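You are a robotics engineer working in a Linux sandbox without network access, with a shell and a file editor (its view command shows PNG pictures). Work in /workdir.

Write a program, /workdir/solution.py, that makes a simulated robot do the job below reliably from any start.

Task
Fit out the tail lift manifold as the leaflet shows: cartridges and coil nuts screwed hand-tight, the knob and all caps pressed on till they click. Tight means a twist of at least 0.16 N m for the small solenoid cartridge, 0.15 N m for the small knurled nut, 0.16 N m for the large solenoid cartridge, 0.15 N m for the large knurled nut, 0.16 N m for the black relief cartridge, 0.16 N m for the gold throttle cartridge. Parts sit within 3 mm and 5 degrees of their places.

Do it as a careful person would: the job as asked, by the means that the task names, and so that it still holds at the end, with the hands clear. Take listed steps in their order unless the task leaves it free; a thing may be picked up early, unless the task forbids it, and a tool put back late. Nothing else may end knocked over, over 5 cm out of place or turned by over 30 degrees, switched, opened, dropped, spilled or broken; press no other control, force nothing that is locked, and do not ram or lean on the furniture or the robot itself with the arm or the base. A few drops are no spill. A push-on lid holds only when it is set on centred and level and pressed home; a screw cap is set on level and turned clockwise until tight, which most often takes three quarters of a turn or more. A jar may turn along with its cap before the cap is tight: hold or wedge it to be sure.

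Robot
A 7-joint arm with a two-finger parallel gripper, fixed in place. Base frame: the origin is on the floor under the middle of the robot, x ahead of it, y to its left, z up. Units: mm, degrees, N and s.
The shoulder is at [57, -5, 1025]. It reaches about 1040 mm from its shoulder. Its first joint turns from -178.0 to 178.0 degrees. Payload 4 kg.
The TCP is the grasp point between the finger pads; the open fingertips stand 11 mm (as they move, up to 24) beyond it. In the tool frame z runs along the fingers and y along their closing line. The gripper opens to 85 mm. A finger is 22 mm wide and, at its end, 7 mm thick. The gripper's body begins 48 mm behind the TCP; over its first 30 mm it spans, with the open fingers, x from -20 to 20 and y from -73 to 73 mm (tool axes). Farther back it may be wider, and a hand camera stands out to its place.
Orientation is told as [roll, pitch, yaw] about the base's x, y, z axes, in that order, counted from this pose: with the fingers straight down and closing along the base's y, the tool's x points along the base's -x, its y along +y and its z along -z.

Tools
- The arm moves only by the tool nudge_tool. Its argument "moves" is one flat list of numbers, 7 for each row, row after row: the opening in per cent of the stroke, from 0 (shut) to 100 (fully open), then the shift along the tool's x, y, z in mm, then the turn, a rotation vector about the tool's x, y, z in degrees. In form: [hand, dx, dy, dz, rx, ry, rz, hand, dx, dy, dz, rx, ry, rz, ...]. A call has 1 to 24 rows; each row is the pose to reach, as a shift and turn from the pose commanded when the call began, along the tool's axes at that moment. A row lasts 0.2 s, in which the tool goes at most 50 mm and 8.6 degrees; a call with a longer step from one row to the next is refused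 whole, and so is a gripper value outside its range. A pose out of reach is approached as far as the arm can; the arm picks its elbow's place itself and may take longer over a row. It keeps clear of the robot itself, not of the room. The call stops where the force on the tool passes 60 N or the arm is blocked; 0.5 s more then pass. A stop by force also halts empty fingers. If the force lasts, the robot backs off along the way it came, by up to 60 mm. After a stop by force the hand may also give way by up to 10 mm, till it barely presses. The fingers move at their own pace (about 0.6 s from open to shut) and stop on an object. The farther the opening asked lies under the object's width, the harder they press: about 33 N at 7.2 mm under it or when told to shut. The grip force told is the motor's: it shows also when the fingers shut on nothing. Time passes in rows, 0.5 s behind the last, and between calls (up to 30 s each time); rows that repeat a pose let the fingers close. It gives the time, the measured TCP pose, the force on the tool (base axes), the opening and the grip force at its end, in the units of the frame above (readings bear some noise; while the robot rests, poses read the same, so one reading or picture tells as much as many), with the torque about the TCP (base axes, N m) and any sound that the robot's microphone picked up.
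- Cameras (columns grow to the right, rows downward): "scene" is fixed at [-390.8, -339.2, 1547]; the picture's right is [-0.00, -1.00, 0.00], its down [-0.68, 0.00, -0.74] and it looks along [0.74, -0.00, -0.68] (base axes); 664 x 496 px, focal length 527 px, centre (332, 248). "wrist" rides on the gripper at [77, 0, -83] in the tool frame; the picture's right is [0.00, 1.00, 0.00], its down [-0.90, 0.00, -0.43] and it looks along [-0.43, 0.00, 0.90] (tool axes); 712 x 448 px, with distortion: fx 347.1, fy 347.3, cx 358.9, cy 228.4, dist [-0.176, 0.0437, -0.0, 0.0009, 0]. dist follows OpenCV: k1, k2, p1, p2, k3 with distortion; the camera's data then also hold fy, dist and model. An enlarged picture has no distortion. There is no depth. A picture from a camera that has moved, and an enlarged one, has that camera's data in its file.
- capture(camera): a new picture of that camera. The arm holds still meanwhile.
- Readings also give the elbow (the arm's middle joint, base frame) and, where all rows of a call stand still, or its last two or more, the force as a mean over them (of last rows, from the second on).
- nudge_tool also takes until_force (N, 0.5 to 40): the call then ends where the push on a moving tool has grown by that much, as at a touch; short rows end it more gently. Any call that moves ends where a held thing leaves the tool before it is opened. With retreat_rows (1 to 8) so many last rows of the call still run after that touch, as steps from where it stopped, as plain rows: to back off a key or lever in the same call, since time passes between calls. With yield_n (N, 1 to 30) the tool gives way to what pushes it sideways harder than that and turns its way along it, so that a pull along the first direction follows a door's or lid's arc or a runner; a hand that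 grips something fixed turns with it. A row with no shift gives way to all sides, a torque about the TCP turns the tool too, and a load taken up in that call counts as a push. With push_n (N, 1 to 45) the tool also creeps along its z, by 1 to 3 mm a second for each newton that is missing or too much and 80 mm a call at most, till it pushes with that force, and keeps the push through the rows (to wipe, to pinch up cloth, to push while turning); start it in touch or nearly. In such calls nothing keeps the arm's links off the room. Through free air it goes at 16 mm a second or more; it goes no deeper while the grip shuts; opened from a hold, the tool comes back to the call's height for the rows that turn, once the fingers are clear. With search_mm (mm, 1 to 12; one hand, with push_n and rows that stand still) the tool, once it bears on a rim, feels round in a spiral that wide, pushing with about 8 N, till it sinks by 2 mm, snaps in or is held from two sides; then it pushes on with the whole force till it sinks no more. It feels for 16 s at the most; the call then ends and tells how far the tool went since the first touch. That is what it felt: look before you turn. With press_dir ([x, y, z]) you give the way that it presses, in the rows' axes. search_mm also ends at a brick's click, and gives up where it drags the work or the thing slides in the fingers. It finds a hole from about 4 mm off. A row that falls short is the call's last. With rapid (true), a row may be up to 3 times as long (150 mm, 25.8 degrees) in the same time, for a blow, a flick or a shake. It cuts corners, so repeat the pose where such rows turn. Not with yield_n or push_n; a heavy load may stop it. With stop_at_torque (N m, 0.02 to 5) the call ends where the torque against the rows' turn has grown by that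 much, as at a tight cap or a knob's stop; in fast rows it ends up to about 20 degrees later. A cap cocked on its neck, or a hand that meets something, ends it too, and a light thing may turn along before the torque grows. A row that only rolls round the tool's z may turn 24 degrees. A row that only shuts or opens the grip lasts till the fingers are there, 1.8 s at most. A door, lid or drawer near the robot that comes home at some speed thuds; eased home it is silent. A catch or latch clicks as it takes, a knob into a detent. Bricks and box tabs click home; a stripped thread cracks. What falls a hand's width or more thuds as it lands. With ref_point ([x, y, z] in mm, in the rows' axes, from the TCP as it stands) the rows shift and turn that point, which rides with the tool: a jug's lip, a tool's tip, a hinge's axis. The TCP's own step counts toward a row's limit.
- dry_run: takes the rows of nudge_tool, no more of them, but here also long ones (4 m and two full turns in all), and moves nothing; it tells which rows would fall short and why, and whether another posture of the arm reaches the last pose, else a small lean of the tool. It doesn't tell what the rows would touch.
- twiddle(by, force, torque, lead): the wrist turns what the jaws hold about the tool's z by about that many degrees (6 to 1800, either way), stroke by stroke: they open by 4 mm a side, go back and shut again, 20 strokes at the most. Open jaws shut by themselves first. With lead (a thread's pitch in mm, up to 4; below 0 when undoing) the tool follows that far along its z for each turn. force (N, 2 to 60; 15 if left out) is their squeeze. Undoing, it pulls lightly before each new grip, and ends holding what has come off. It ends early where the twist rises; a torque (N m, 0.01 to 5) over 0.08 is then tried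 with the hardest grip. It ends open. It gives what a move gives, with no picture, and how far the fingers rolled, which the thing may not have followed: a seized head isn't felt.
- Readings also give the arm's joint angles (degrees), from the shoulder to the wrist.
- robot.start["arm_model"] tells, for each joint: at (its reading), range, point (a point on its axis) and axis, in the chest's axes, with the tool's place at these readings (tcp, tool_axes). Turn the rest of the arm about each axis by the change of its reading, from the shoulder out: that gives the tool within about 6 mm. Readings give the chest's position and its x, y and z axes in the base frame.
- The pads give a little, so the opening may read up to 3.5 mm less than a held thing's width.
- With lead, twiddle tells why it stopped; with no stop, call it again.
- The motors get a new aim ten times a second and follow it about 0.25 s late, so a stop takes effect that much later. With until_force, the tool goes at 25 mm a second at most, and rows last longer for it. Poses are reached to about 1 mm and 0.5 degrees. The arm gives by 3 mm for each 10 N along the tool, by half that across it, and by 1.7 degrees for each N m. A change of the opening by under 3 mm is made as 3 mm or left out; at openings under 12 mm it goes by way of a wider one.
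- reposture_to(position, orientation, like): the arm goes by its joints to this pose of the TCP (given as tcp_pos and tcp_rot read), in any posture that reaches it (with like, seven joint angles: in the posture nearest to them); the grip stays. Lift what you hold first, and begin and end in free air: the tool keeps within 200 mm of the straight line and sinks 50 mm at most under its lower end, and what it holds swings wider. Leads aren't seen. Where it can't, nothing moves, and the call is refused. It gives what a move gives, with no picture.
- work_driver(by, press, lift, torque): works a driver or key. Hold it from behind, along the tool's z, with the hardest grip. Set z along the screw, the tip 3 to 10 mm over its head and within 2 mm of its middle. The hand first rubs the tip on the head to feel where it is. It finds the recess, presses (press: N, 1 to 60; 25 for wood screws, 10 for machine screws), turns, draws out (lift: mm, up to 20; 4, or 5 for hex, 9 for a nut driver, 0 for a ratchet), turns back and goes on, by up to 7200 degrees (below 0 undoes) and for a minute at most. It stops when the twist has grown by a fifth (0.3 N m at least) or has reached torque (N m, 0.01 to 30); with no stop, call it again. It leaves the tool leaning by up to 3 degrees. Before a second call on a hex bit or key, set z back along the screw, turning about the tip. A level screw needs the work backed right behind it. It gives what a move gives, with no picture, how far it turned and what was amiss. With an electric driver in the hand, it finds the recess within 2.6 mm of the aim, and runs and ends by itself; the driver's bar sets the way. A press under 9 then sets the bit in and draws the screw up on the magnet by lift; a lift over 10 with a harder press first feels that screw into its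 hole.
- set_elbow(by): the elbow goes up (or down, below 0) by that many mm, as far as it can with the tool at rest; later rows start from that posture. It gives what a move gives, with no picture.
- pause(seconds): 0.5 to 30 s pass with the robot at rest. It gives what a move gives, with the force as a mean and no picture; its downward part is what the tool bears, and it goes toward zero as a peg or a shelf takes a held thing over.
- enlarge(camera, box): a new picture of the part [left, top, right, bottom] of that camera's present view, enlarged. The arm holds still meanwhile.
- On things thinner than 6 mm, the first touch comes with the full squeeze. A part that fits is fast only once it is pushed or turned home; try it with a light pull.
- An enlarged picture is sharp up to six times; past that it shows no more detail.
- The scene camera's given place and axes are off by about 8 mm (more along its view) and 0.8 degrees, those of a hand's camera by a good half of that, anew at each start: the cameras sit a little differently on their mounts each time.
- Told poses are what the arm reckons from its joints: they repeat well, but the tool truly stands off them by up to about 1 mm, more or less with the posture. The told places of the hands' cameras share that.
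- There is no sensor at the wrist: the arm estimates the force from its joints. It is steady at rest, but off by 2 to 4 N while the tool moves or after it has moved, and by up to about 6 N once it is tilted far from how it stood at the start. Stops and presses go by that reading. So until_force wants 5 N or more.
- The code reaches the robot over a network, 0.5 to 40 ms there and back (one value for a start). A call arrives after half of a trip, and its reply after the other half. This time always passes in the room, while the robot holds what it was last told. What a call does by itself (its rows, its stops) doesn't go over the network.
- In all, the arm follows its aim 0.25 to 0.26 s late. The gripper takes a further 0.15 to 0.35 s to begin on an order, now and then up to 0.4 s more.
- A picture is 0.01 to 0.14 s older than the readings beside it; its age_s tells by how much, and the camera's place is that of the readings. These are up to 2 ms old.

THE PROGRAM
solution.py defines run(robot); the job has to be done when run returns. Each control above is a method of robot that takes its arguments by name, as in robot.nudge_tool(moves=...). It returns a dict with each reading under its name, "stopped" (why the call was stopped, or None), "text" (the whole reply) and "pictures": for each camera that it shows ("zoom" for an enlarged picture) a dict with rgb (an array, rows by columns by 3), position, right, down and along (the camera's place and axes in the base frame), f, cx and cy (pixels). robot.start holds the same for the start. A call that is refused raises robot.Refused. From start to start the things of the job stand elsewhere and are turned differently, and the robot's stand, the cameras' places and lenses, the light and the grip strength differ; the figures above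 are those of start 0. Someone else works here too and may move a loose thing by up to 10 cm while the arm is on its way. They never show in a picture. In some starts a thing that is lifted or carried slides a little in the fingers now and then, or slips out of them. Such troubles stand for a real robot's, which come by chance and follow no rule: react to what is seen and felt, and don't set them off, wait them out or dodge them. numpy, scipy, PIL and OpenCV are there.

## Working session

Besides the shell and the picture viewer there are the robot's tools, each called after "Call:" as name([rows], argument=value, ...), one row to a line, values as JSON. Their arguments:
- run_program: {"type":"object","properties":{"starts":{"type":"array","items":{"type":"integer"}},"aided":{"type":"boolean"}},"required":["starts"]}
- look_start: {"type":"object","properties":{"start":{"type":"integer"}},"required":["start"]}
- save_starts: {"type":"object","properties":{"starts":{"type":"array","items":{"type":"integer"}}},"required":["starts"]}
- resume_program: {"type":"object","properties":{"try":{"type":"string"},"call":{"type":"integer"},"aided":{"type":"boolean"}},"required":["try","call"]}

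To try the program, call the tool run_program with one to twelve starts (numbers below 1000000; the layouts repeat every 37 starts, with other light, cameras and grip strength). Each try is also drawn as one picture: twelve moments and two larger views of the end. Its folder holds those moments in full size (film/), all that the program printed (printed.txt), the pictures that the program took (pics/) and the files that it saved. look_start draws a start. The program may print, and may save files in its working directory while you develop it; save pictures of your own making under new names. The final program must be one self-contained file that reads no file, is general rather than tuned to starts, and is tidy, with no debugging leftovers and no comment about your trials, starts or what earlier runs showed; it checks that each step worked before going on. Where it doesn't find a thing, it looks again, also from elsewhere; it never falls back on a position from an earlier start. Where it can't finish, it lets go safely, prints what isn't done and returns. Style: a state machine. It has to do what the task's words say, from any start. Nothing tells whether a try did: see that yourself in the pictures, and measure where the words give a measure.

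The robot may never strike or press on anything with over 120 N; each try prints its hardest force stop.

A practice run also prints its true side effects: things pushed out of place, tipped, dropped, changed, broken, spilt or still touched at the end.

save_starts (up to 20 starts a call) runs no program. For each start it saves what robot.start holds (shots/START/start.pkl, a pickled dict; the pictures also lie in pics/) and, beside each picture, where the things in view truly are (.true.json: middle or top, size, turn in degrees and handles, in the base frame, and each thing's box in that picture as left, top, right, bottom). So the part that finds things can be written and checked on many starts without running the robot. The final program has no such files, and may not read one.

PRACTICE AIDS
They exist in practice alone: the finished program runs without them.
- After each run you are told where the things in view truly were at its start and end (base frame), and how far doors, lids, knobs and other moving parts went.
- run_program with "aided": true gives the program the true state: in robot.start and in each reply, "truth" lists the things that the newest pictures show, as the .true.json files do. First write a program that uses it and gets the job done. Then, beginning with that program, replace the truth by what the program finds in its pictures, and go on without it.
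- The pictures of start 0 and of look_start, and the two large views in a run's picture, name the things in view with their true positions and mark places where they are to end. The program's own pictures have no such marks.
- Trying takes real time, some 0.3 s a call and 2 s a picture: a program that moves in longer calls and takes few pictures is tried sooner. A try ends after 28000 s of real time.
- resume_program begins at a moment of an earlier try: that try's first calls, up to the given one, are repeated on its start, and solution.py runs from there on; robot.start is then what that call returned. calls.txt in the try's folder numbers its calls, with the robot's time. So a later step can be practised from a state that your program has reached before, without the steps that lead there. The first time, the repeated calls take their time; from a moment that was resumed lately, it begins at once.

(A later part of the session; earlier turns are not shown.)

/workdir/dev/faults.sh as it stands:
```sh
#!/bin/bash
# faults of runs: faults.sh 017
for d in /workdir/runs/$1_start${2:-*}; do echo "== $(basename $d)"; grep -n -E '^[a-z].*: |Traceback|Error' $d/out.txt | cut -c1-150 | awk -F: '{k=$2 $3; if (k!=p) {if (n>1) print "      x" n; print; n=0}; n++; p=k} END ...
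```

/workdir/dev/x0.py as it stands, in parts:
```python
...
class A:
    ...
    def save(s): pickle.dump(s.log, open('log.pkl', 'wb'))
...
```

```bash
cd /workdir && cp -r src src_031 && dev/faults.sh 031 2>&1 | head -60; for s in 1017 1018; do grep verdict runs/031_start$s/out.txt; done
```

```text
== 031_start1001
== 031_start1010
1014:large knurled nut at SV2: the large knurled nut has slipped out of the fingers
== 031_start1011
278:yellow port cap at B2: the yellow port cap is no longer there
344:blue port cap at T: the blue port cap has slipped out of the fingers
545:black relief cartridge at RV: the black relief cartridge has slipped out of the fingers
738:large solenoid cartridge at SV2: the large solenoid cartridge has slipped out of the fingers
== 031_start1012
== 031_start1013
440:black relief cartridge at RV: the black relief cartridge has slipped out of the fingers
== 031_start1014
== 031_start1015
366:gold throttle cartridge at FC: the gold throttle cartridge has slipped out of the fingers
919:small knurled nut at SV1: the small knurled nut is not between the fingers
== 031_start1016
521:black relief cartridge at RV: the black relief cartridge has slipped out of the fingers
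1057:small knurled nut at SV1: the small knurled nut has slipped out of the fingers
== 031_start1017
242:yellow port cap at A2: the yellow port cap is not between the fingers
725:large solenoid cartridge at SV2: the large solenoid cartridge has slipped out of the fingers
== 031_start1018
  verdict red port cap at P [-0.28 -0.44 -0.  ] 0 -0.0 -150.0
  verdict yellow port cap at A1 [ 0.03  0.25 -0.  ] 0 -0.0 -142.0
  verdict yellow port cap at B1 [-39.97   0.25  -0.  ] 0 -0.0 -142.0
  verdict black port cap at M [-0.07 -0.5  -0.  ] 0 0.0 -39.0
  verdict yellow port cap at A2 [39.83  0.17 -0.  ] 0 0.0 2.0
  verdict yellow port cap at B2 [-0.17  0.17 -0.  ] 0 0.0 2.0
  verdict gold throttle cartridge at FC [ 0.32 -0.24 -0.  ] 0 -0.0 -165.0
  verdict black relief cartridge at RV [-0.39 -0.21 -0.  ] 0 -0.0 120.0
  verdict small solenoid cartridge at SV1 [-0.4  -0.14 -0.  ] 0 -0.0 165.0
  verdict large solenoid cartridge at SV2 [ 0.31 -0.18 -0.  ] 0 -0.0 136.0
  verdict small coil spacer at SV1 [-0.4  -0.14  0.5 ] 0 -0.0 153.0
  verdict large coil spacer at SV2 [-0.4   0.53  0.5 ] 0 -0.0 -137.0
  verdict small valve coil at SV1 [-0.4   0.06 -0.  ] 0 -0.0 -135.0
  verdict large valve coil at SV2 [-0.4  -0.67 -0.  ] 0 -0.0 -135.0
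  verdict small knurled nut at SV1 [-0.4  -0.14 -0.5 ] 0 0.0 -67.0
  verdict large knurled nut at SV2 [ 0.31 -0.18 -0.5 ] 0 0.0 -22.0
  verdict orange tamper cap at RV [-0.39 -0.21  0.15] 0 0.0 -122.0
  verdict green throttle knob at FC [ 0.32 -0.24 -0.  ] 0 0.0 -72.0
  verdict red port cap at P [ 0.96  0.13 -0.  ] 0 -0.0 -152.0
  verdict yellow port cap at A1 [40.96  0.07 -0.  ] 0 0.0 67.0
  verdict yellow port cap at B1 [ 0.96  0.07 -0.  ] 0 0.0 67.0
  verdict black port cap at M [ 0.96  0.04 -0.  ] 0 -0.0 -100.0
  verdict yellow port cap at A2 [ 0.96  0.   -0.  ] 0 0.0 41.0
  verdict yellow port cap at B2 [-39.04   0.    -0.  ] 0 0.0 41.0
  verdict gold throttle cartridge at FC [ 1.01  0.15 -0.  ] 0 -0.0 -164.0
  verdict black relief cartridge at RV [ 1.01  0.21 -0.  ] 0 -0.0 -150.0
  verdict small solenoid cartridge at SV1 [ 1.01  0.32 -0.  ] 0 0.0 62.0
  verdict large solenoid cartridge at SV2 [ 1.01  0.26 -0.  ] 0 -0.0 -165.0
  verdict small coil spacer at SV1 [1.01 0.32 0.5 ] 0 -0.0 -166.0
  verdict large coil spacer at SV2 [1.01 0.26 0.5 ] 0 0.0 -4.0
  verdict small valve coil at SV1 [ 1.01 -0.14 -0.  ] 0 1.0 -89.0
  verdict large valve coil at SV2 [ 1.01 -0.18 -0.  ] 0 -0.0 -90.0
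  verdict small knurled nut at SV1 [ 1.01  0.32 -0.5 ] 0 -0.0 -144.0
  verdict large knurled nut at SV2 [ 1.01  0.26 -0.5 ] 0 0.0 37.0
  verdict orange tamper cap at RV [1.01 0.21 0.15] 0 -0.0 -135.0
  verdict green throttle knob at FC [ 1.01  0.15 -0.  ] 0 -0.0 174.0
```

```bash
cd /workdir && cat dev/build.sh dev/lint.py dev/faults.sh; wc -l src/*.py
```

```text
#!/bin/bash
# usage: build.sh [dev files...]  -> solution.py from src/*.py plus dev extras
cd /workdir; python dev/lint.py; cat src/[a-z]_*.py "$@" > solution.py; python -c "import ast;ast.parse(open('solution.py').read())" && wc -l solution.py
import ast,builtins,glob,symtable,re,collections
src=''.join(open(f).read() for f in sorted(glob.glob('/workdir/src/[a-z]_*.py'))); top=symtable.symtable(src,'s','exec'); tree=ast.parse(src)
G={s.get_name() for s in top.get_symbols() if s.is_assigned() or s.is_imported()}|set(dir(builtins))
def walk(t):
    for s in t.get_symbols():
        if s.is_global() and s.is_referenced() and s.get_name() not in G: print('undefined',s.get_name(),'in',t.get_name())
    for c in t.get_children(): walk(c)
walk(top)
words=collections.Counter(re.findall(r'\w+',src))
defs={n.name for n in ast.walk(tree) if isinstance(n,(ast.FunctionDef,ast.ClassDef))}
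print('unused',[n for n in (defs|G)-set(dir(builtins)) if words[n]<2 and not n.startswith('__')])
for f in ast.walk(tree):
    if isinstance(f,ast.FunctionDef):
        st={n.id for n in ast.walk(f) if isinstance(n,ast.Name) and isinstance(n.ctx,ast.Store)}|{a.arg for a in f.args.args}; ld={n.id for n in ast.walk(f) if isinstance(n,ast.Name) and isinstance(n.ctx,ast.Load)}
        if st-ld-{'_','self'}: print('unused local',f.name,st-ld-{'_','self'})
known=defs|{n.attr for n in ast.walk(tree) if isinstance(n,ast.Attribute) and isinstance(n.ctx,ast.Store)}|{n.target.id for n in ast.walk(tree) if isinstance(n,ast.AnnAssign)}
print('unknown attrs',{n.attr for n in ast.walk(tree) if isinstance(n,ast.Attribute) and n.attr not in known and ast.unparse(n.value) in ('self','arm','self.arm','space','self.bench','part','step','self.step','move','self.move','kind','part.kind','self.hold','self.chain')})
#!/bin/bash
# faults of runs: faults.sh 017
for d in /workdir/runs/$1_start${2:-*}; do echo "== $(basename $d)"; grep -n -E '^[a-z].*: |Traceback|Error' $d/out.txt | cut -c1-150 | awk -F: '{k=$2 $3; if (k!=p) {if (n>1) print "      x" n; print; n=0}; n++; p=k} END {if (n>1) print "      x" n}'; done
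    87 src/a_base.py
   186 src/b_shapes.py
   154 src/c_view.py
   239 src/d_arm.py
   107 src/e_bench.py
   138 src/f_parts.py
   412 src/g_find.py
   349 src/h_plan.py
   802 src/i_job.py
  2474 total
```

```bash
cd /workdir && dev/build.sh && awk 'length>126' solution.py | wc -l && grep -n -i -E 'truth|trace|debug|open\(|pickle|TODO|start[0-9]' solution.py | head; cp solution.py tmp/solution_032.py; md5sum solution.py
```

```text
unused []
unknown attrs set()
2474 solution.py
0
995:    def traced(self, thing, shifts):
1248:            merits = sum(chart.traced(thing, members - centre) for chart in best)
1690:        self.todo, self.skipped = list(ORDER), []
1706:                print(f'{self.step if self.bench and self.todo else "manifold"}: {fault}')
1708:        for step in dict.fromkeys(self.skipped + self.todo):
1713:        return self.todo[0]
1881:        if not self.todo or self.arm.reply['time_s'] > SHIFT:
2358:        self.todo[1:1] = [nut for nut in self.above if nut not in self.todo]
2411:            self.move_on(self.todo[1:])
2418:            self.move_on(self.todo[1:])
1aea6989883704dcd32d3f9997d8ae9b  solution.py
```

Call:
run_program(starts=[1019,1020,1021,1022,1023,1024,1025,1026,1027,1028])

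```text
start 1019: the program ran to its end; ended at 1845 s after 788 calls; force stops 0; side effects: none; picture: runs/032_start1019/film.png
truly, at the start (base frame, mm): small coil spacer middle [685.0, 41.0, 744.0], turned -157.0 degrees; small valve coil middle [779.0, -143.0, 760.0], turned 18.0 degrees; large coil spacer middle [575.0, -309.0, 744.0], turned -136.0 degrees; large valve coil middle [595.0, 102.0, 765.0], turned -93.0 degrees; small solenoid cartridge middle [774.0, 98.0, 753.0], turned 89.0 degrees; small knurled nut middle [553.0, -32.0, 747.0], turned -127.0 degrees; large solenoid cartridge middle [472.0, 44.0, 758.0], turned 172.0 degrees; large knurled nut middle [308.0, -247.0, 747.0], turned -34.0 degrees; black relief cartridge middle [627.0, -205.0, 757.0], turned 132.0 degrees; gold throttle cartridge middle [326.0, -49.0, 752.0], turned 22.0 degrees; orange tamper cap middle [391.0, -164.0, 752.0], turned 68.0 degrees; green throttle knob middle [86.0, -403.0, 749.0], turned 173.0 degrees; red port cap middle [146.0, -533.0, 748.0], turned 131.0 degrees; yellow port cap middle [379.0, -505.0, 748.0], turned -147.0 degrees; yellow port cap middle [316.0, -613.0, 748.0], turned 168.0 degrees; black port cap middle [316.0, -448.0, 748.0], turned 92.0 degrees
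truly, at the end (base frame, mm): small valve coil middle [549.0, -216.0, 851.0], turned -135.0 degrees; large valve coil middle [500.0, -266.0, 856.0], turned -134.0 degrees; small solenoid cartridge middle [545.0, -213.0, 828.0], turned 165.0 degrees; small knurled nut middle [545.0, -213.0, 878.0], turned -169.0 degrees; large solenoid cartridge middle [496.0, -262.0, 833.0], turned 152.0 degrees; large knurled nut middle [496.0, -262.0, 888.0], turned -33.0 degrees; black relief cartridge middle [446.0, -312.0, 814.0], turned -60.0 degrees; gold throttle cartridge middle [397.0, -361.0, 807.0], turned -180.0 degrees; orange tamper cap middle [446.0, -312.0, 842.0], turned -167.0 degrees; green throttle knob middle [397.0, -361.0, 838.0], turned -143.0 degrees; red port cap middle [513.0, -160.0, 825.0], turned -154.0 degrees; yellow port cap middle [485.0, -188.0, 825.0], turned -27.0 degrees; yellow port cap middle [400.0, -273.0, 825.0], turned -132.0 degrees; black port cap middle [428.0, -245.0, 825.0], turned 154.0 degrees; yellow port cap middle [457.0, -216.0, 825.0], turned -6.0 degrees; yellow port cap middle [372.0, -301.0, 825.0], turned 17.0 degrees

start 1020: the program ran to its end; ended at 1841 s after 809 calls; force stops 0; side effects: none; picture: runs/032_start1020/film.png
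truly, at the start (base frame, mm): small coil spacer middle [460.0, 362.0, 744.0], turned -78.0 degrees; small valve coil middle [409.0, 452.0, 760.0], turned 23.0 degrees; large coil spacer middle [404.0, 514.0, 744.0], turned 100.0 degrees; large valve coil middle [475.0, 177.0, 765.0], turned -11.0 degrees; small solenoid cartridge middle [666.0, 494.0, 753.0], turned 1.0 degrees; small knurled nut middle [407.0, 133.0, 747.0], turned -143.0 degrees; large solenoid cartridge middle [467.0, 272.0, 758.0], turned 82.0 degrees; large knurled nut middle [530.0, 525.0, 747.0], turned -62.0 degrees; black relief cartridge middle [750.0, 485.0, 757.0], turned 129.0 degrees; gold throttle cartridge middle [482.0, 88.0, 753.0], turned -169.0 degrees; orange tamper cap middle [500.0, -104.0, 752.0], turned 132.0 degrees; green throttle knob middle [533.0, -164.0, 749.0], turned -76.0 degrees; red port cap middle [486.0, 6.0, 748.0], turned 148.0 degrees; yellow port cap middle [522.0, -265.0, 748.0], turned -83.0 degrees; yellow port cap middle [712.0, -244.0, 748.0], turned -24.0 degrees; black port cap middle [655.0, -217.0, 748.0], turned -5.0 degrees
truly, at the end (base frame, mm): small valve coil middle [641.0, 185.0, 851.0], turned -90.0 degrees; large valve coil middle [641.0, 116.0, 856.0], turned -90.0 degrees; small solenoid cartridge middle [636.0, 185.0, 828.0], turned 60.0 degrees; small knurled nut middle [636.0, 185.0, 878.0], turned -153.0 degrees; large solenoid cartridge middle [636.0, 115.0, 833.0], turned 92.0 degrees; large knurled nut middle [636.0, 115.0, 888.0], turned -113.0 degrees; black relief cartridge middle [636.0, 45.0, 814.0], turned -166.0 degrees; gold throttle cartridge middle [636.0, -25.0, 807.0], turned -179.0 degrees; orange tamper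 cap middle [636.0, 45.0, 842.0], turned -137.0 degrees; green throttle knob middle [636.0, -25.0, 838.0], turned -61.0 degrees; red port cap middle [576.0, 200.0, 825.0], turned -166.0 degrees; yellow port cap middle [576.0, 40.0, 825.0], turned -8.0 degrees; yellow port cap middle [576.0, 0.0, 825.0], turned -56.0 degrees; black port cap middle [576.0, 80.0, 825.0], turned 57.0 degrees; yellow port cap middle [576.0, 160.0, 825.0], turned -97.0 degrees; yellow port cap middle [576.0, 120.0, 825.0], turned 151.0 degrees
large coil spacer at SV2: the large coil spacer has slipped out of the fingers

start 1021: the program ran to its end; ended at 1947 s after 838 calls; force stops 0; side effects: none; picture: runs/032_start1021/film.png
truly, at the start (base frame, mm): small coil spacer middle [629.0, -70.0, 744.0], turned 120.0 degrees; small valve coil middle [609.0, 39.0, 760.0], turned -169.0 degrees; large coil spacer middle [607.0, -239.0, 744.0], turned 97.0 degrees; large valve coil middle [229.0, -212.0, 765.0], turned 91.0 degrees; small solenoid cartridge middle [514.0, -10.0, 753.0], turned 4.0 degrees; small knurled nut middle [376.0, -99.0, 747.0], turned 18.0 degrees; large solenoid cartridge middle [472.0, -158.0, 758.0], turned -59.0 degrees; large knurled nut middle [540.0, -281.0, 747.0], turned 28.0 degrees; black relief cartridge middle [501.0, -352.0, 757.0], turned -39.0 degrees; gold throttle cartridge middle [354.0, -237.0, 753.0], turned -73.0 degrees; orange tamper cap middle [-14.0, -618.0, 752.0], turned 42.0 degrees; green throttle knob middle [104.0, -387.0, 749.0], turned -4.0 degrees; yellow port cap middle [-14.0, -497.0, 748.0], turned 94.0 degrees; yellow port cap middle [214.0, -344.0, 748.0], turned 127.0 degrees; black port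 cap middle [189.0, -310.0, 748.0], turned -82.0 degrees; yellow port cap middle [62.0, -428.0, 748.0], turned -94.0 degrees
truly, at the end (base frame, mm): small valve coil middle [408.0, -358.0, 851.0], turned -134.0 degrees; large valve coil middle [358.0, -407.0, 856.0], turned -134.0 degrees; small solenoid cartridge middle [404.0, -354.0, 828.0], turned -19.0 degrees; small knurled nut middle [404.0, -354.0, 878.0], turned -29.0 degrees; large solenoid cartridge middle [354.0, -404.0, 833.0], turned 136.0 degrees; large knurled nut middle [354.0, -404.0, 888.0], turned -13.0 degrees; black relief cartridge middle [305.0, -453.0, 814.0], turned -75.0 degrees; gold throttle cartridge middle [255.0, -503.0, 807.0], turned -15.0 degrees; orange tamper cap middle [305.0, -453.0, 842.0], turned 179.0 degrees; green throttle knob middle [255.0, -503.0, 838.0], turned 3.0 degrees; red port cap middle [372.0, -301.0, 825.0], turned -81.0 degrees; yellow port cap middle [259.0, -414.0, 825.0], turned 109.0 degrees; yellow port cap middle [344.0, -330.0, 825.0], turned 82.0 degrees; black port cap middle [287.0, -386.0, 825.0], turned -111.0 degrees; yellow port cap middle [315.0, -358.0, 825.0], turned -94.0 degrees; yellow port cap middle [231.0, -443.0, 825.0], turned -52.0 degrees
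large solenoid cartridge at SV2: the large solenoid cartridge is no longer there
large valve coil at SV2: the large valve coil has slipped out of the fingers
green throttle knob at FC: the green throttle knob has slipped out of the fingers

start 1022: the program ran to its end; ended at 1948 s after 861 calls; force stops 0; side effects: none; picture: runs/032_start1022/film.png
truly, at the start (base frame, mm): small coil spacer middle [368.0, -230.0, 744.0], turned -108.0 degrees; small valve coil middle [681.0, -188.0, 760.0], turned -176.0 degrees; large coil spacer middle [334.0, -331.0, 744.0], turned 173.0 degrees; large valve coil middle [636.0, 97.0, 765.0], turned 39.0 degrees; small solenoid cartridge middle [682.0, 23.0, 753.0], turned -49.0 degrees; small knurled nut middle [539.0, -123.0, 747.0], turned -128.0 degrees; large solenoid cartridge middle [834.0, -90.0, 758.0], turned -163.0 degrees; large knurled nut middle [424.0, -182.0, 747.0], turned 166.0 degrees; black relief cartridge middle [470.0, -84.0, 757.0], turned -92.0 degrees; gold throttle cartridge middle [537.0, -9.0, 753.0], turned 48.0 degrees; orange tamper cap middle [30.0, -548.0, 752.0], turned -12.0 degrees; green throttle knob middle [124.0, -657.0, 749.0], turned -56.0 degrees; red port cap middle [245.0, -335.0, 748.0], turned 142.0 degrees; yellow port cap middle [242.0, -268.0, 748.0], turned 151.0 degrees; yellow port cap middle [84.0, -486.0, 748.0], turned -103.0 degrees; black port cap middle [363.0, -290.0, 748.0], turned -135.0 degrees
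truly, at the end (base frame, mm): small coil spacer middle [545.0, -284.0, 827.0], turned -108.0 degrees; small valve coil middle [549.0, -287.0, 851.0], turned -133.0 degrees; large valve coil middle [500.0, -337.0, 856.0], turned -134.0 degrees; small solenoid cartridge middle [545.0, -284.0, 828.0], turned 151.0 degrees; small knurled nut middle [545.0, -284.0, 878.0], turned -159.0 degrees; large solenoid cartridge middle [496.0, -333.0, 833.0], turned 151.0 degrees; large knurled nut middle [496.0, -333.0, 888.0], turned 139.0 degrees; black relief cartridge middle [446.0, -383.0, 814.0], turned -59.0 degrees; gold throttle cartridge middle [397.0, -432.0, 807.0], turned 135.0 degrees; orange tamper cap middle [446.0, -383.0, 842.0], turned -177.0 degrees; green throttle knob middle [397.0, -432.0, 838.0], turned -11.0 degrees; red port cap middle [513.0, -231.0, 825.0], turned -159.0 degrees; yellow port cap middle [485.0, -259.0, 825.0], turned -135.0 degrees; yellow port cap middle [400.0, -344.0, 825.0], turned -105.0 degrees; black port cap middle [429.0, -315.0, 825.0], turned -113.0 degrees; yellow port cap middle [457.0, -287.0, 825.0], turned -138.0 degrees
yellow port cap at A2: the yellow port cap has slipped out of the fingers
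blue port cap at T: the blue port cap has slipped out of the fingers

start 1023: the program ran to its end; ended at 1872 s after 824 calls; force stops 0; side effects: none; picture: runs/032_start1023/film.png
truly, at the start (base frame, mm): small coil spacer middle [617.0, -236.0, 744.0], turned 12.0 degrees; small valve coil middle [544.0, 36.0, 760.0], turned 110.0 degrees; large coil spacer middle [455.0, -25.0, 744.0], turned -10.0 degrees; large valve coil middle [377.0, -190.0, 765.0], turned 27.0 degrees; small solenoid cartridge middle [597.0, 116.0, 753.0], turned -112.0 degrees; small knurled nut middle [252.0, -166.0, 747.0], turned 105.0 degrees; large solenoid cartridge middle [502.0, -351.0, 758.0], turned 141.0 degrees; large knurled nut middle [345.0, -80.0, 747.0], turned -89.0 degrees; black relief cartridge middle [471.0, -74.0, 757.0], turned 132.0 degrees; gold throttle cartridge middle [308.0, -246.0, 753.0], turned -52.0 degrees; orange tamper cap middle [253.0, -447.0, 752.0], turned 37.0 degrees; green throttle knob middle [47.0, -403.0, 749.0], turned -87.0 degrees; red port cap middle [202.0, -266.0, 748.0], turned 64.0 degrees; yellow port cap middle [69.0, -489.0, 748.0], turned 44.0 degrees; yellow port cap middle [394.0, -502.0, 748.0], turned 95.0 degrees; black port cap middle [227.0, -360.0, 748.0], turned -126.0 degrees
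truly, at the end (base frame, mm): small valve coil middle [513.0, -252.0, 851.0], turned -133.0 degrees; large valve coil middle [464.0, -301.0, 856.0], turned -135.0 degrees; small solenoid cartridge middle [510.0, -248.0, 828.0], turned 150.0 degrees; small knurled nut middle [510.0, -248.0, 878.0], turned 109.0 degrees; large solenoid cartridge middle [460.0, -298.0, 833.0], turned 90.0 degrees; large knurled nut middle [460.0, -298.0, 888.0], turned -120.0 degrees; black relief cartridge middle [411.0, -347.0, 814.0], turned 166.0 degrees; gold throttle cartridge middle [361.0, -397.0, 807.0], turned 117.0 degrees; orange tamper cap middle [411.0, -347.0, 842.0], turned -167.0 degrees; green throttle knob middle [361.0, -397.0, 838.0], turned -57.0 degrees; red port cap middle [478.0, -195.0, 825.0], turned 124.0 degrees; yellow port cap middle [337.0, -337.0, 825.0], turned 44.0 degrees; yellow port cap middle [450.0, -223.0, 825.0], turned 172.0 degrees; black port cap middle [393.0, -280.0, 825.0], turned -80.0 degrees; yellow port cap middle [421.0, -252.0, 825.0], turned 34.0 degrees; yellow port cap middle [365.0, -308.0, 825.0], turned 142.0 degrees

start 1024: the program ran to its end; ended at 1962 s after 839 calls; force stops 0; side effects: none; picture: runs/032_start1024/film.png
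truly, at the start (base frame, mm): small coil spacer middle [506.0, -365.0, 744.0], turned -160.0 degrees; small valve coil middle [608.0, 53.0, 760.0], turned 125.0 degrees; large coil spacer middle [217.0, -305.0, 744.0], turned 58.0 degrees; large valve coil middle [556.0, 97.0, 765.0], turned -139.0 degrees; small solenoid cartridge middle [680.0, -15.0, 753.0], turned 89.0 degrees; small knurled nut middle [414.0, 51.0, 747.0], turned 128.0 degrees; large solenoid cartridge middle [450.0, -172.0, 758.0], turned 56.0 degrees; large knurled nut middle [491.0, -22.0, 747.0], turned -153.0 degrees; black relief cartridge middle [698.0, -176.0, 757.0], turned 3.0 degrees; gold throttle cartridge middle [285.0, -91.0, 753.0], turned 8.0 degrees; orange tamper cap middle [336.0, -159.0, 752.0], turned -156.0 degrees; green throttle knob middle [97.0, -473.0, 749.0], turned -107.0 degrees; red port cap middle [149.0, -398.0, 748.0], turned -180.0 degrees; yellow port cap middle [46.0, -496.0, 748.0], turned -20.0 degrees; yellow port cap middle [263.0, -183.0, 748.0], turned -89.0 degrees; black port cap middle [112.0, -621.0, 748.0], turned -37.0 degrees
truly, at the end (base frame, mm): small valve coil middle [478.0, -287.0, 851.0], turned -135.0 degrees; large valve coil middle [428.0, -337.0, 856.0], turned -134.0 degrees; small solenoid cartridge middle [474.0, -284.0, 828.0], turned -45.0 degrees; small knurled nut middle [474.0, -284.0, 878.0], turned 69.0 degrees; large solenoid cartridge middle [425.0, -333.0, 833.0], turned 150.0 degrees; large knurled nut middle [425.0, -333.0, 888.0], turned 145.0 degrees; black relief cartridge middle [375.0, -383.0, 814.0], turned -58.0 degrees; gold throttle cartridge middle [326.0, -432.0, 807.0], turned -14.0 degrees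; orange tamper cap middle [375.0, -383.0, 842.0], turned -106.0 degrees; green throttle knob middle [326.0, -432.0, 838.0], turned -77.0 degrees; red port cap middle [443.0, -231.0, 825.0], turned -105.0 degrees; yellow port cap middle [329.0, -344.0, 825.0], turned -20.0 degrees; yellow port cap middle [414.0, -259.0, 825.0], turned -29.0 degrees; black port cap middle [358.0, -315.0, 825.0], turned -36.0 degrees; yellow port cap middle [301.0, -372.0, 825.0], turned -64.0 degrees; yellow port cap middle [386.0, -287.0, 825.0], turned 138.0 degrees

start 1025: the program ran to its end; ended at 2024 s after 862 calls; force stops 0; side effects: none; picture: runs/032_start1025/film.png
truly, at the start (base frame, mm): small coil spacer middle [261.0, 477.0, 744.0], turned -128.0 degrees; small valve coil middle [176.0, 328.0, 760.0], turned -146.0 degrees; large coil spacer middle [264.0, 408.0, 744.0], turned -115.0 degrees; large valve coil middle [253.0, 298.0, 765.0], turned 48.0 degrees; small solenoid cartridge middle [282.0, 716.0, 753.0], turned 59.0 degrees; small knurled nut middle [517.0, 438.0, 747.0], turned 90.0 degrees; large solenoid cartridge middle [107.0, 510.0, 758.0], turned 46.0 degrees; large knurled nut middle [387.0, 245.0, 747.0], turned 81.0 degrees; black relief cartridge middle [397.0, 557.0, 757.0], turned 127.0 degrees; gold throttle cartridge middle [333.0, 198.0, 753.0], turned -28.0 degrees; orange tamper cap middle [776.0, 134.0, 752.0], turned -53.0 degrees; green throttle knob middle [444.0, 215.0, 749.0], turned 92.0 degrees; red port cap middle [694.0, -67.0, 748.0], turned 31.0 degrees; yellow port cap middle [729.0, 203.0, 748.0], turned -68.0 degrees; yellow port cap middle [674.0, 136.0, 748.0], turned 0.0 degrees;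 black port cap middle [685.0, 37.0, 748.0], turned -46.0 degrees
truly, at the end (base frame, mm): small valve coil middle [464.0, 373.0, 851.0], turned -43.0 degrees; large valve coil middle [513.0, 322.0, 856.0], turned -44.0 degrees; small solenoid cartridge middle [460.0, 368.0, 828.0], turned -135.0 degrees; small knurled nut middle [460.0, 368.0, 878.0], turned 99.0 degrees; large solenoid cartridge middle [510.0, 319.0, 833.0], turned 150.0 degrees; large knurled nut middle [510.0, 319.0, 888.0], turned 69.0 degrees; black relief cartridge middle [559.0, 269.0, 814.0], turned 45.0 degrees; gold throttle cartridge middle [609.0, 220.0, 807.0], turned 75.0 degrees; orange tamper cap middle [559.0, 269.0, 842.0], turned -127.0 degrees; green throttle knob middle [609.0, 220.0, 838.0], turned -117.0 degrees; red port cap middle [407.0, 337.0, 825.0], turned 62.0 degrees; yellow port cap middle [549.0, 195.0, 825.0], turned -83.0 degrees; yellow port cap middle [464.0, 280.0, 825.0], turned 17.0 degrees; black port cap middle [492.0, 252.0, 825.0], turned -46.0 degrees; yellow port cap middle [520.0, 223.0, 825.0], turned -4.0 degrees; yellow port cap middle [436.0, 308.0, 825.0], turned -17.0 degrees
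red port cap at P: the red port cap is not between the fingers
gold throttle cartridge at FC: the part is not to be made out in the fingers

start 1026: the program ran to its end; ended at 1917 s after 855 calls; force stops 0; side effects: none; picture: runs/032_start1026/film.png
truly, at the start (base frame, mm): small coil spacer middle [450.0, -162.0, 744.0], turned -132.0 degrees; small valve coil middle [791.0, -134.0, 760.0], turned 70.0 degrees; large coil spacer middle [611.0, -326.0, 744.0], turned 89.0 degrees; large valve coil middle [583.0, -117.0, 765.0], turned 116.0 degrees; small solenoid cartridge middle [687.0, -275.0, 753.0], turned 171.0 degrees; small knurled nut middle [237.0, -407.0, 747.0], turned -120.0 degrees; large solenoid cartridge middle [362.0, -212.0, 758.0], turned -102.0 degrees; large knurled nut middle [489.0, -505.0, 747.0], turned -17.0 degrees; black relief cartridge middle [329.0, -379.0, 757.0], turned 96.0 degrees; gold throttle cartridge middle [504.0, -239.0, 753.0], turned 75.0 degrees; orange tamper cap middle [318.0, -276.0, 752.0], turned 160.0 degrees; green throttle knob middle [291.0, -829.0, 749.0], turned -84.0 degrees; red port cap middle [195.0, -368.0, 748.0], turned 108.0 degrees; yellow port cap middle [363.0, -641.0, 748.0], turned -110.0 degrees; yellow port cap middle [126.0, -445.0, 748.0], turned -147.0 degrees; black port cap middle [288.0, -667.0, 748.0], turned 170.0 degrees
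truly, at the end (base frame, mm): small valve coil middle [514.0, -393.0, 851.0], turned -132.0 degrees; large valve coil middle [464.0, -443.0, 856.0], turned -133.0 degrees; small solenoid cartridge middle [510.0, -390.0, 828.0], turned -44.0 degrees; small knurled nut middle [510.0, -390.0, 878.0], turned -120.0 degrees; large solenoid cartridge middle [460.0, -439.0, 833.0], turned 151.0 degrees; large knurled nut middle [460.0, -439.0, 888.0], turned -40.0 degrees; black relief cartridge middle [411.0, -489.0, 814.0], turned 120.0 degrees; gold throttle cartridge middle [361.0, -538.0, 807.0], turned -45.0 degrees; orange tamper cap middle [411.0, -489.0, 842.0], turned -128.0 degrees; green throttle knob middle [361.0, -538.0, 838.0], turned -105.0 degrees; red port cap middle [478.0, -337.0, 825.0], turned -161.0 degrees; yellow port cap middle [421.0, -393.0, 825.0], turned -141.0 degrees; yellow port cap middle [365.0, -450.0, 825.0], turned -161.0 degrees; black port cap middle [393.0, -422.0, 825.0], turned 157.0 degrees; yellow port cap middle [336.0, -478.0, 825.0], turned 8.0 degrees; yellow port cap middle [450.0, -365.0, 825.0], turned 167.0 degrees
yellow port cap at A1: the yellow port cap is not between the fingers
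large knurled nut at SV2: the large knurled nut has slipped out of the fingers

start 1027: the program ran to its end; ended at 1790 s after 761 calls; force stops 0; side effects: none; picture: runs/032_start1027/film.png
truly, at the start (base frame, mm): small coil spacer middle [383.0, -246.0, 744.0], turned 117.0 degrees; small valve coil middle [660.0, -108.0, 760.0], turned -10.0 degrees; large coil spacer middle [266.0, -287.0, 744.0], turned -159.0 degrees; large valve coil middle [897.0, -126.0, 765.0], turned 132.0 degrees; small solenoid cartridge middle [807.0, -250.0, 753.0], turned -89.0 degrees; small knurled nut middle [424.0, -152.0, 747.0], turned 154.0 degrees; large solenoid cartridge middle [579.0, -215.0, 758.0], turned 119.0 degrees; large knurled nut middle [315.0, -579.0, 747.0], turned -8.0 degrees; black relief cartridge middle [680.0, 35.0, 757.0], turned -163.0 degrees; gold throttle cartridge middle [552.0, -74.0, 753.0], turned 0.0 degrees; orange tamper cap middle [91.0, -609.0, 752.0], turned 61.0 degrees; green throttle knob middle [339.0, -657.0, 749.0], turned 98.0 degrees; red port cap middle [449.0, -250.0, 748.0], turned -178.0 degrees; yellow port cap middle [123.0, -454.0, 748.0], turned -81.0 degrees; yellow port cap middle [26.0, -538.0, 748.0], turned -58.0 degrees; black port cap middle [237.0, -606.0, 748.0], turned -160.0 degrees
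truly, at the end (base frame, mm): small valve coil middle [549.0, -358.0, 851.0], turned -135.0 degrees; large valve coil middle [500.0, -408.0, 856.0], turned -135.0 degrees; small solenoid cartridge middle [545.0, -354.0, 828.0], turned 0.0 degrees; small knurled nut middle [545.0, -354.0, 878.0], turned 138.0 degrees; large solenoid cartridge middle [496.0, -404.0, 833.0], turned 73.0 degrees; large knurled nut middle [496.0, -404.0, 888.0], turned 22.0 degrees; black relief cartridge middle [446.0, -453.0, 814.0], turned 60.0 degrees; gold throttle cartridge middle [397.0, -503.0, 807.0], turned 90.0 degrees; orange tamper cap middle [446.0, -453.0, 842.0], turned -151.0 degrees; green throttle knob middle [397.0, -503.0, 838.0], turned 99.0 degrees; red port cap middle [513.0, -301.0, 825.0], turned -149.0 degrees; yellow port cap middle [400.0, -414.0, 825.0], turned -97.0 degrees; yellow port cap middle [372.0, -443.0, 825.0], turned -59.0 degrees; black port cap middle [428.0, -386.0, 825.0], turned -175.0 degrees; yellow port cap middle [457.0, -358.0, 825.0], turned 44.0 degrees; yellow port cap middle [485.0, -330.0, 825.0], turned 104.0 degrees

start 1028: the program ran to its end; ended at 1907 s after 837 calls; force stops 0; side effects: none; picture: runs/032_start1028/film.png
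truly, at the start (base frame, mm): small coil spacer middle [517.0, -10.0, 744.0], turned 165.0 degrees; small valve coil middle [660.0, 87.0, 760.0], turned -83.0 degrees; large coil spacer middle [538.0, -101.0, 744.0], turned 66.0 degrees; large valve coil middle [605.0, -22.0, 765.0], turned -47.0 degrees; small solenoid cartridge middle [552.0, 40.0, 753.0], turned -159.0 degrees; small knurled nut middle [488.0, -150.0, 747.0], turned -69.0 degrees; large solenoid cartridge middle [823.0, -147.0, 758.0], turned 169.0 degrees; large knurled nut middle [415.0, -94.0, 747.0], turned -176.0 degrees; black relief cartridge middle [689.0, -176.0, 757.0], turned 121.0 degrees; gold throttle cartridge middle [597.0, -144.0, 753.0], turned 122.0 degrees; orange tamper cap middle [376.0, -218.0, 752.0], turned 23.0 degrees; green throttle knob middle [134.0, -470.0, 749.0], turned 140.0 degrees; red port cap middle [285.0, -326.0, 748.0], turned -68.0 degrees; yellow port cap middle [562.0, -401.0, 748.0], turned 36.0 degrees; yellow port cap middle [111.0, -608.0, 748.0], turned 83.0 degrees; black port cap middle [191.0, -354.0, 748.0], turned -48.0 degrees
truly, at the end (base frame, mm): small valve coil middle [549.0, -287.0, 851.0], turned -135.0 degrees; large valve coil middle [499.0, -337.0, 856.0], turned -135.0 degrees; small solenoid cartridge middle [545.0, -284.0, 828.0], turned 150.0 degrees; small knurled nut middle [545.0, -284.0, 878.0], turned -80.0 degrees; large solenoid cartridge middle [496.0, -333.0, 833.0], turned 169.0 degrees; large knurled nut middle [496.0, -333.0, 888.0], turned 142.0 degrees; black relief cartridge middle [446.0, -383.0, 814.0], turned 76.0 degrees; gold throttle cartridge middle [397.0, -432.0, 807.0], turned 91.0 degrees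; orange tamper cap middle [446.0, -383.0, 842.0], turned -169.0 degrees; green throttle knob middle [397.0, -432.0, 838.0], turned 169.0 degrees; red port cap middle [513.0, -231.0, 825.0], turned -8.0 degrees; yellow port cap middle [485.0, -259.0, 825.0], turned 94.0 degrees; yellow port cap middle [372.0, -372.0, 825.0], turned 173.0 degrees; black port cap middle [428.0, -315.0, 825.0], turned 25.0 degrees; yellow port cap middle [457.0, -287.0, 825.0], turned 130.0 degrees; yellow port cap middle [400.0, -344.0, 825.0], turned -1.0 degrees
```

```bash
cd /workdir && ls runs/032_start1019 runs/032_start1019/film; for d in runs/032_start10*; do echo == $d; cat $d/printed.txt | head -8; done
```

```text
runs/032_start1019:
calls.txt
film
film.png
pics
printed.txt
solution.py

runs/032_start1019/film:
00_0s.png
01_44s.png
02_84s.png
03_168s.png
04_237s.png
05_328s.png
06_522s.png
07_775s.png
08_1049s.png
09_1296s.png
10_1596s.png
11_1845s.png
== runs/032_start1019
== runs/032_start1020
large coil spacer at SV2: the large coil spacer has slipped out of the fingers
== runs/032_start1021
large solenoid cartridge at SV2: the large solenoid cartridge is no longer there
large valve coil at SV2: the large valve coil has slipped out of the fingers
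green throttle knob at FC: the green throttle knob has slipped out of the fingers
== runs/032_start1022
yellow port cap at A2: the yellow port cap has slipped out of the fingers
blue port cap at T: the blue port cap has slipped out of the fingers
== runs/032_start1023
== runs/032_start1024
== runs/032_start1025
red port cap at P: the red port cap is not between the fingers
gold throttle cartridge at FC: the part is not to be made out in the fingers
== runs/032_start1026
yellow port cap at A1: the yellow port cap is not between the fingers
large knurled nut at SV2: the large knurled nut has slipped out of the fingers
== runs/032_start1027
== runs/032_start1028
```

View /workdir/runs/032_start1021/film.png

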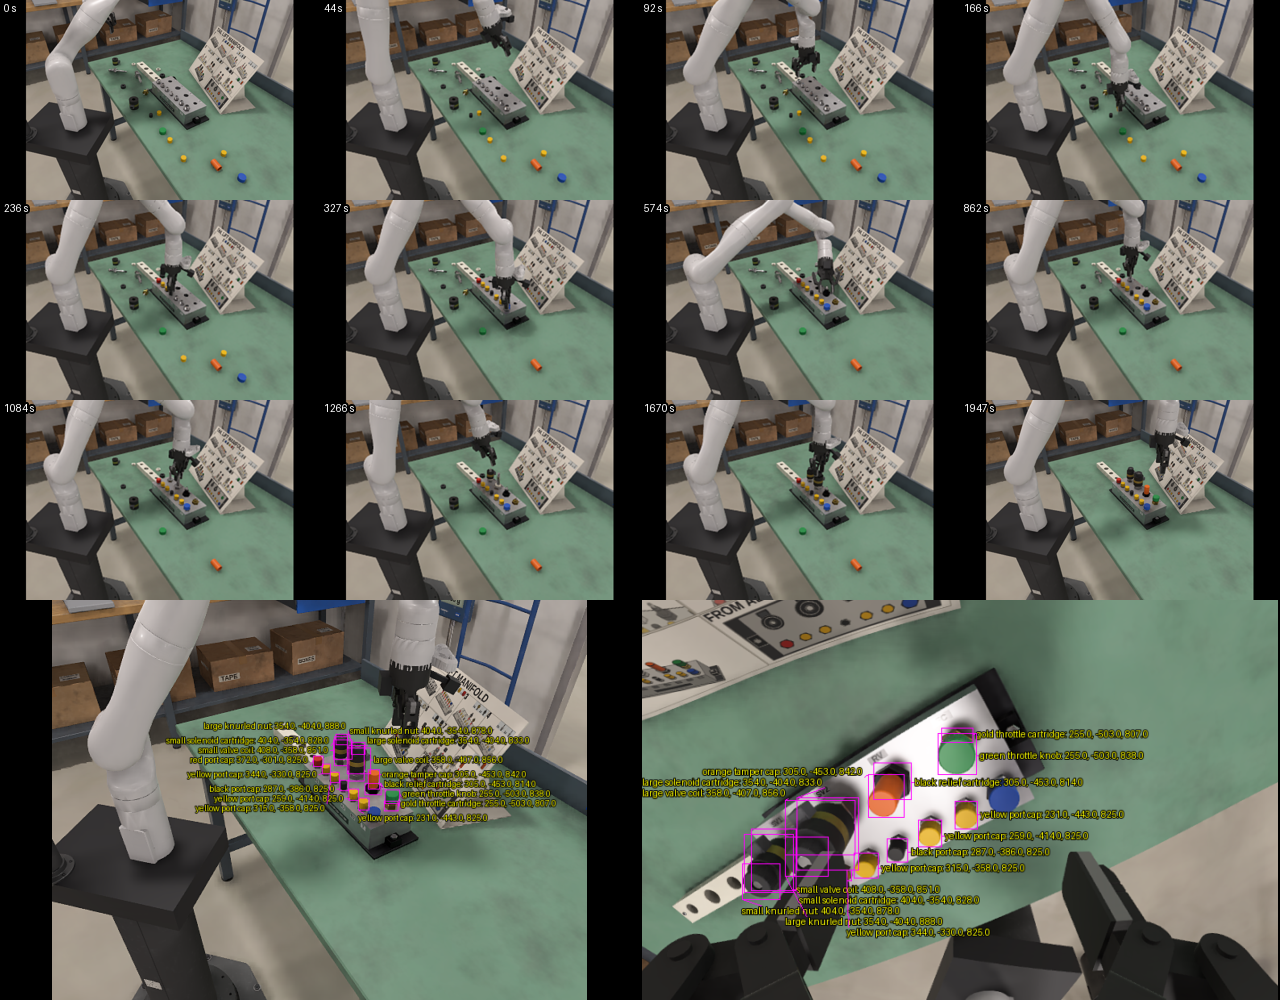

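```bash
cd /workdir && cat > dev/ends.py <<'EOF'
import sys,glob
from PIL import Image, ImageDraw
run=sys.argv[1]; ds=sorted(glob.glob(f'/workdir/runs/{run}_start*'))
W,H=400,280
out=Image.new('RGB',(W*4,H*((len(ds)+3)//4)))
for i,d in enumerate(ds):
    ps=sorted(glob.glob(d+'/pics/*wrist*.png')+glob.glob(d+'/pics/*wrist*.jpg'))
    im=Image.open(ps[-1]).convert('RGB').resize((W,int(W*448/712)))
    ImageDraw.Draw(im).text((4,4),d.split('_')[-1],fill='yellow')
    out.paste(im,(W*(i%4),H*(i//4)))
out.save(sys.argv[2])
EOF
ls runs/032_start1019/pics | tail -5; python dev/ends.py 032 tmp/ends032.png; tail -12 runs/032_start1019/calls.txt | cut -c1-200
```

```text
832_zoom.png
844_wrist.json
844_wrist.png
845_zoom.json
845_zoom.png
777 1827.6 s nudge_tool
778 1829.2 s nudge_tool
779 1830.9 s nudge_tool
780 1832.8 s nudge_tool
781 1834.0 s nudge_tool
782 1835.7 s nudge_tool
783 1839.7 s nudge_tool
784 1841.2 s nudge_tool
785 1842.7 s nudge_tool
786 1842.8 s capture
787 1842.8 s enlarge
788 1845.4 s nudge_tool
```

```bash
cd /workdir && sed -i "s/\*wrist\*.png')+glob.glob(d+'\/pics\/\*wrist\*.jpg')/*wrist.png')/" dev/ends.py && python dev/ends.py 032 tmp/ends032.png
```

```text
(no output)
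```

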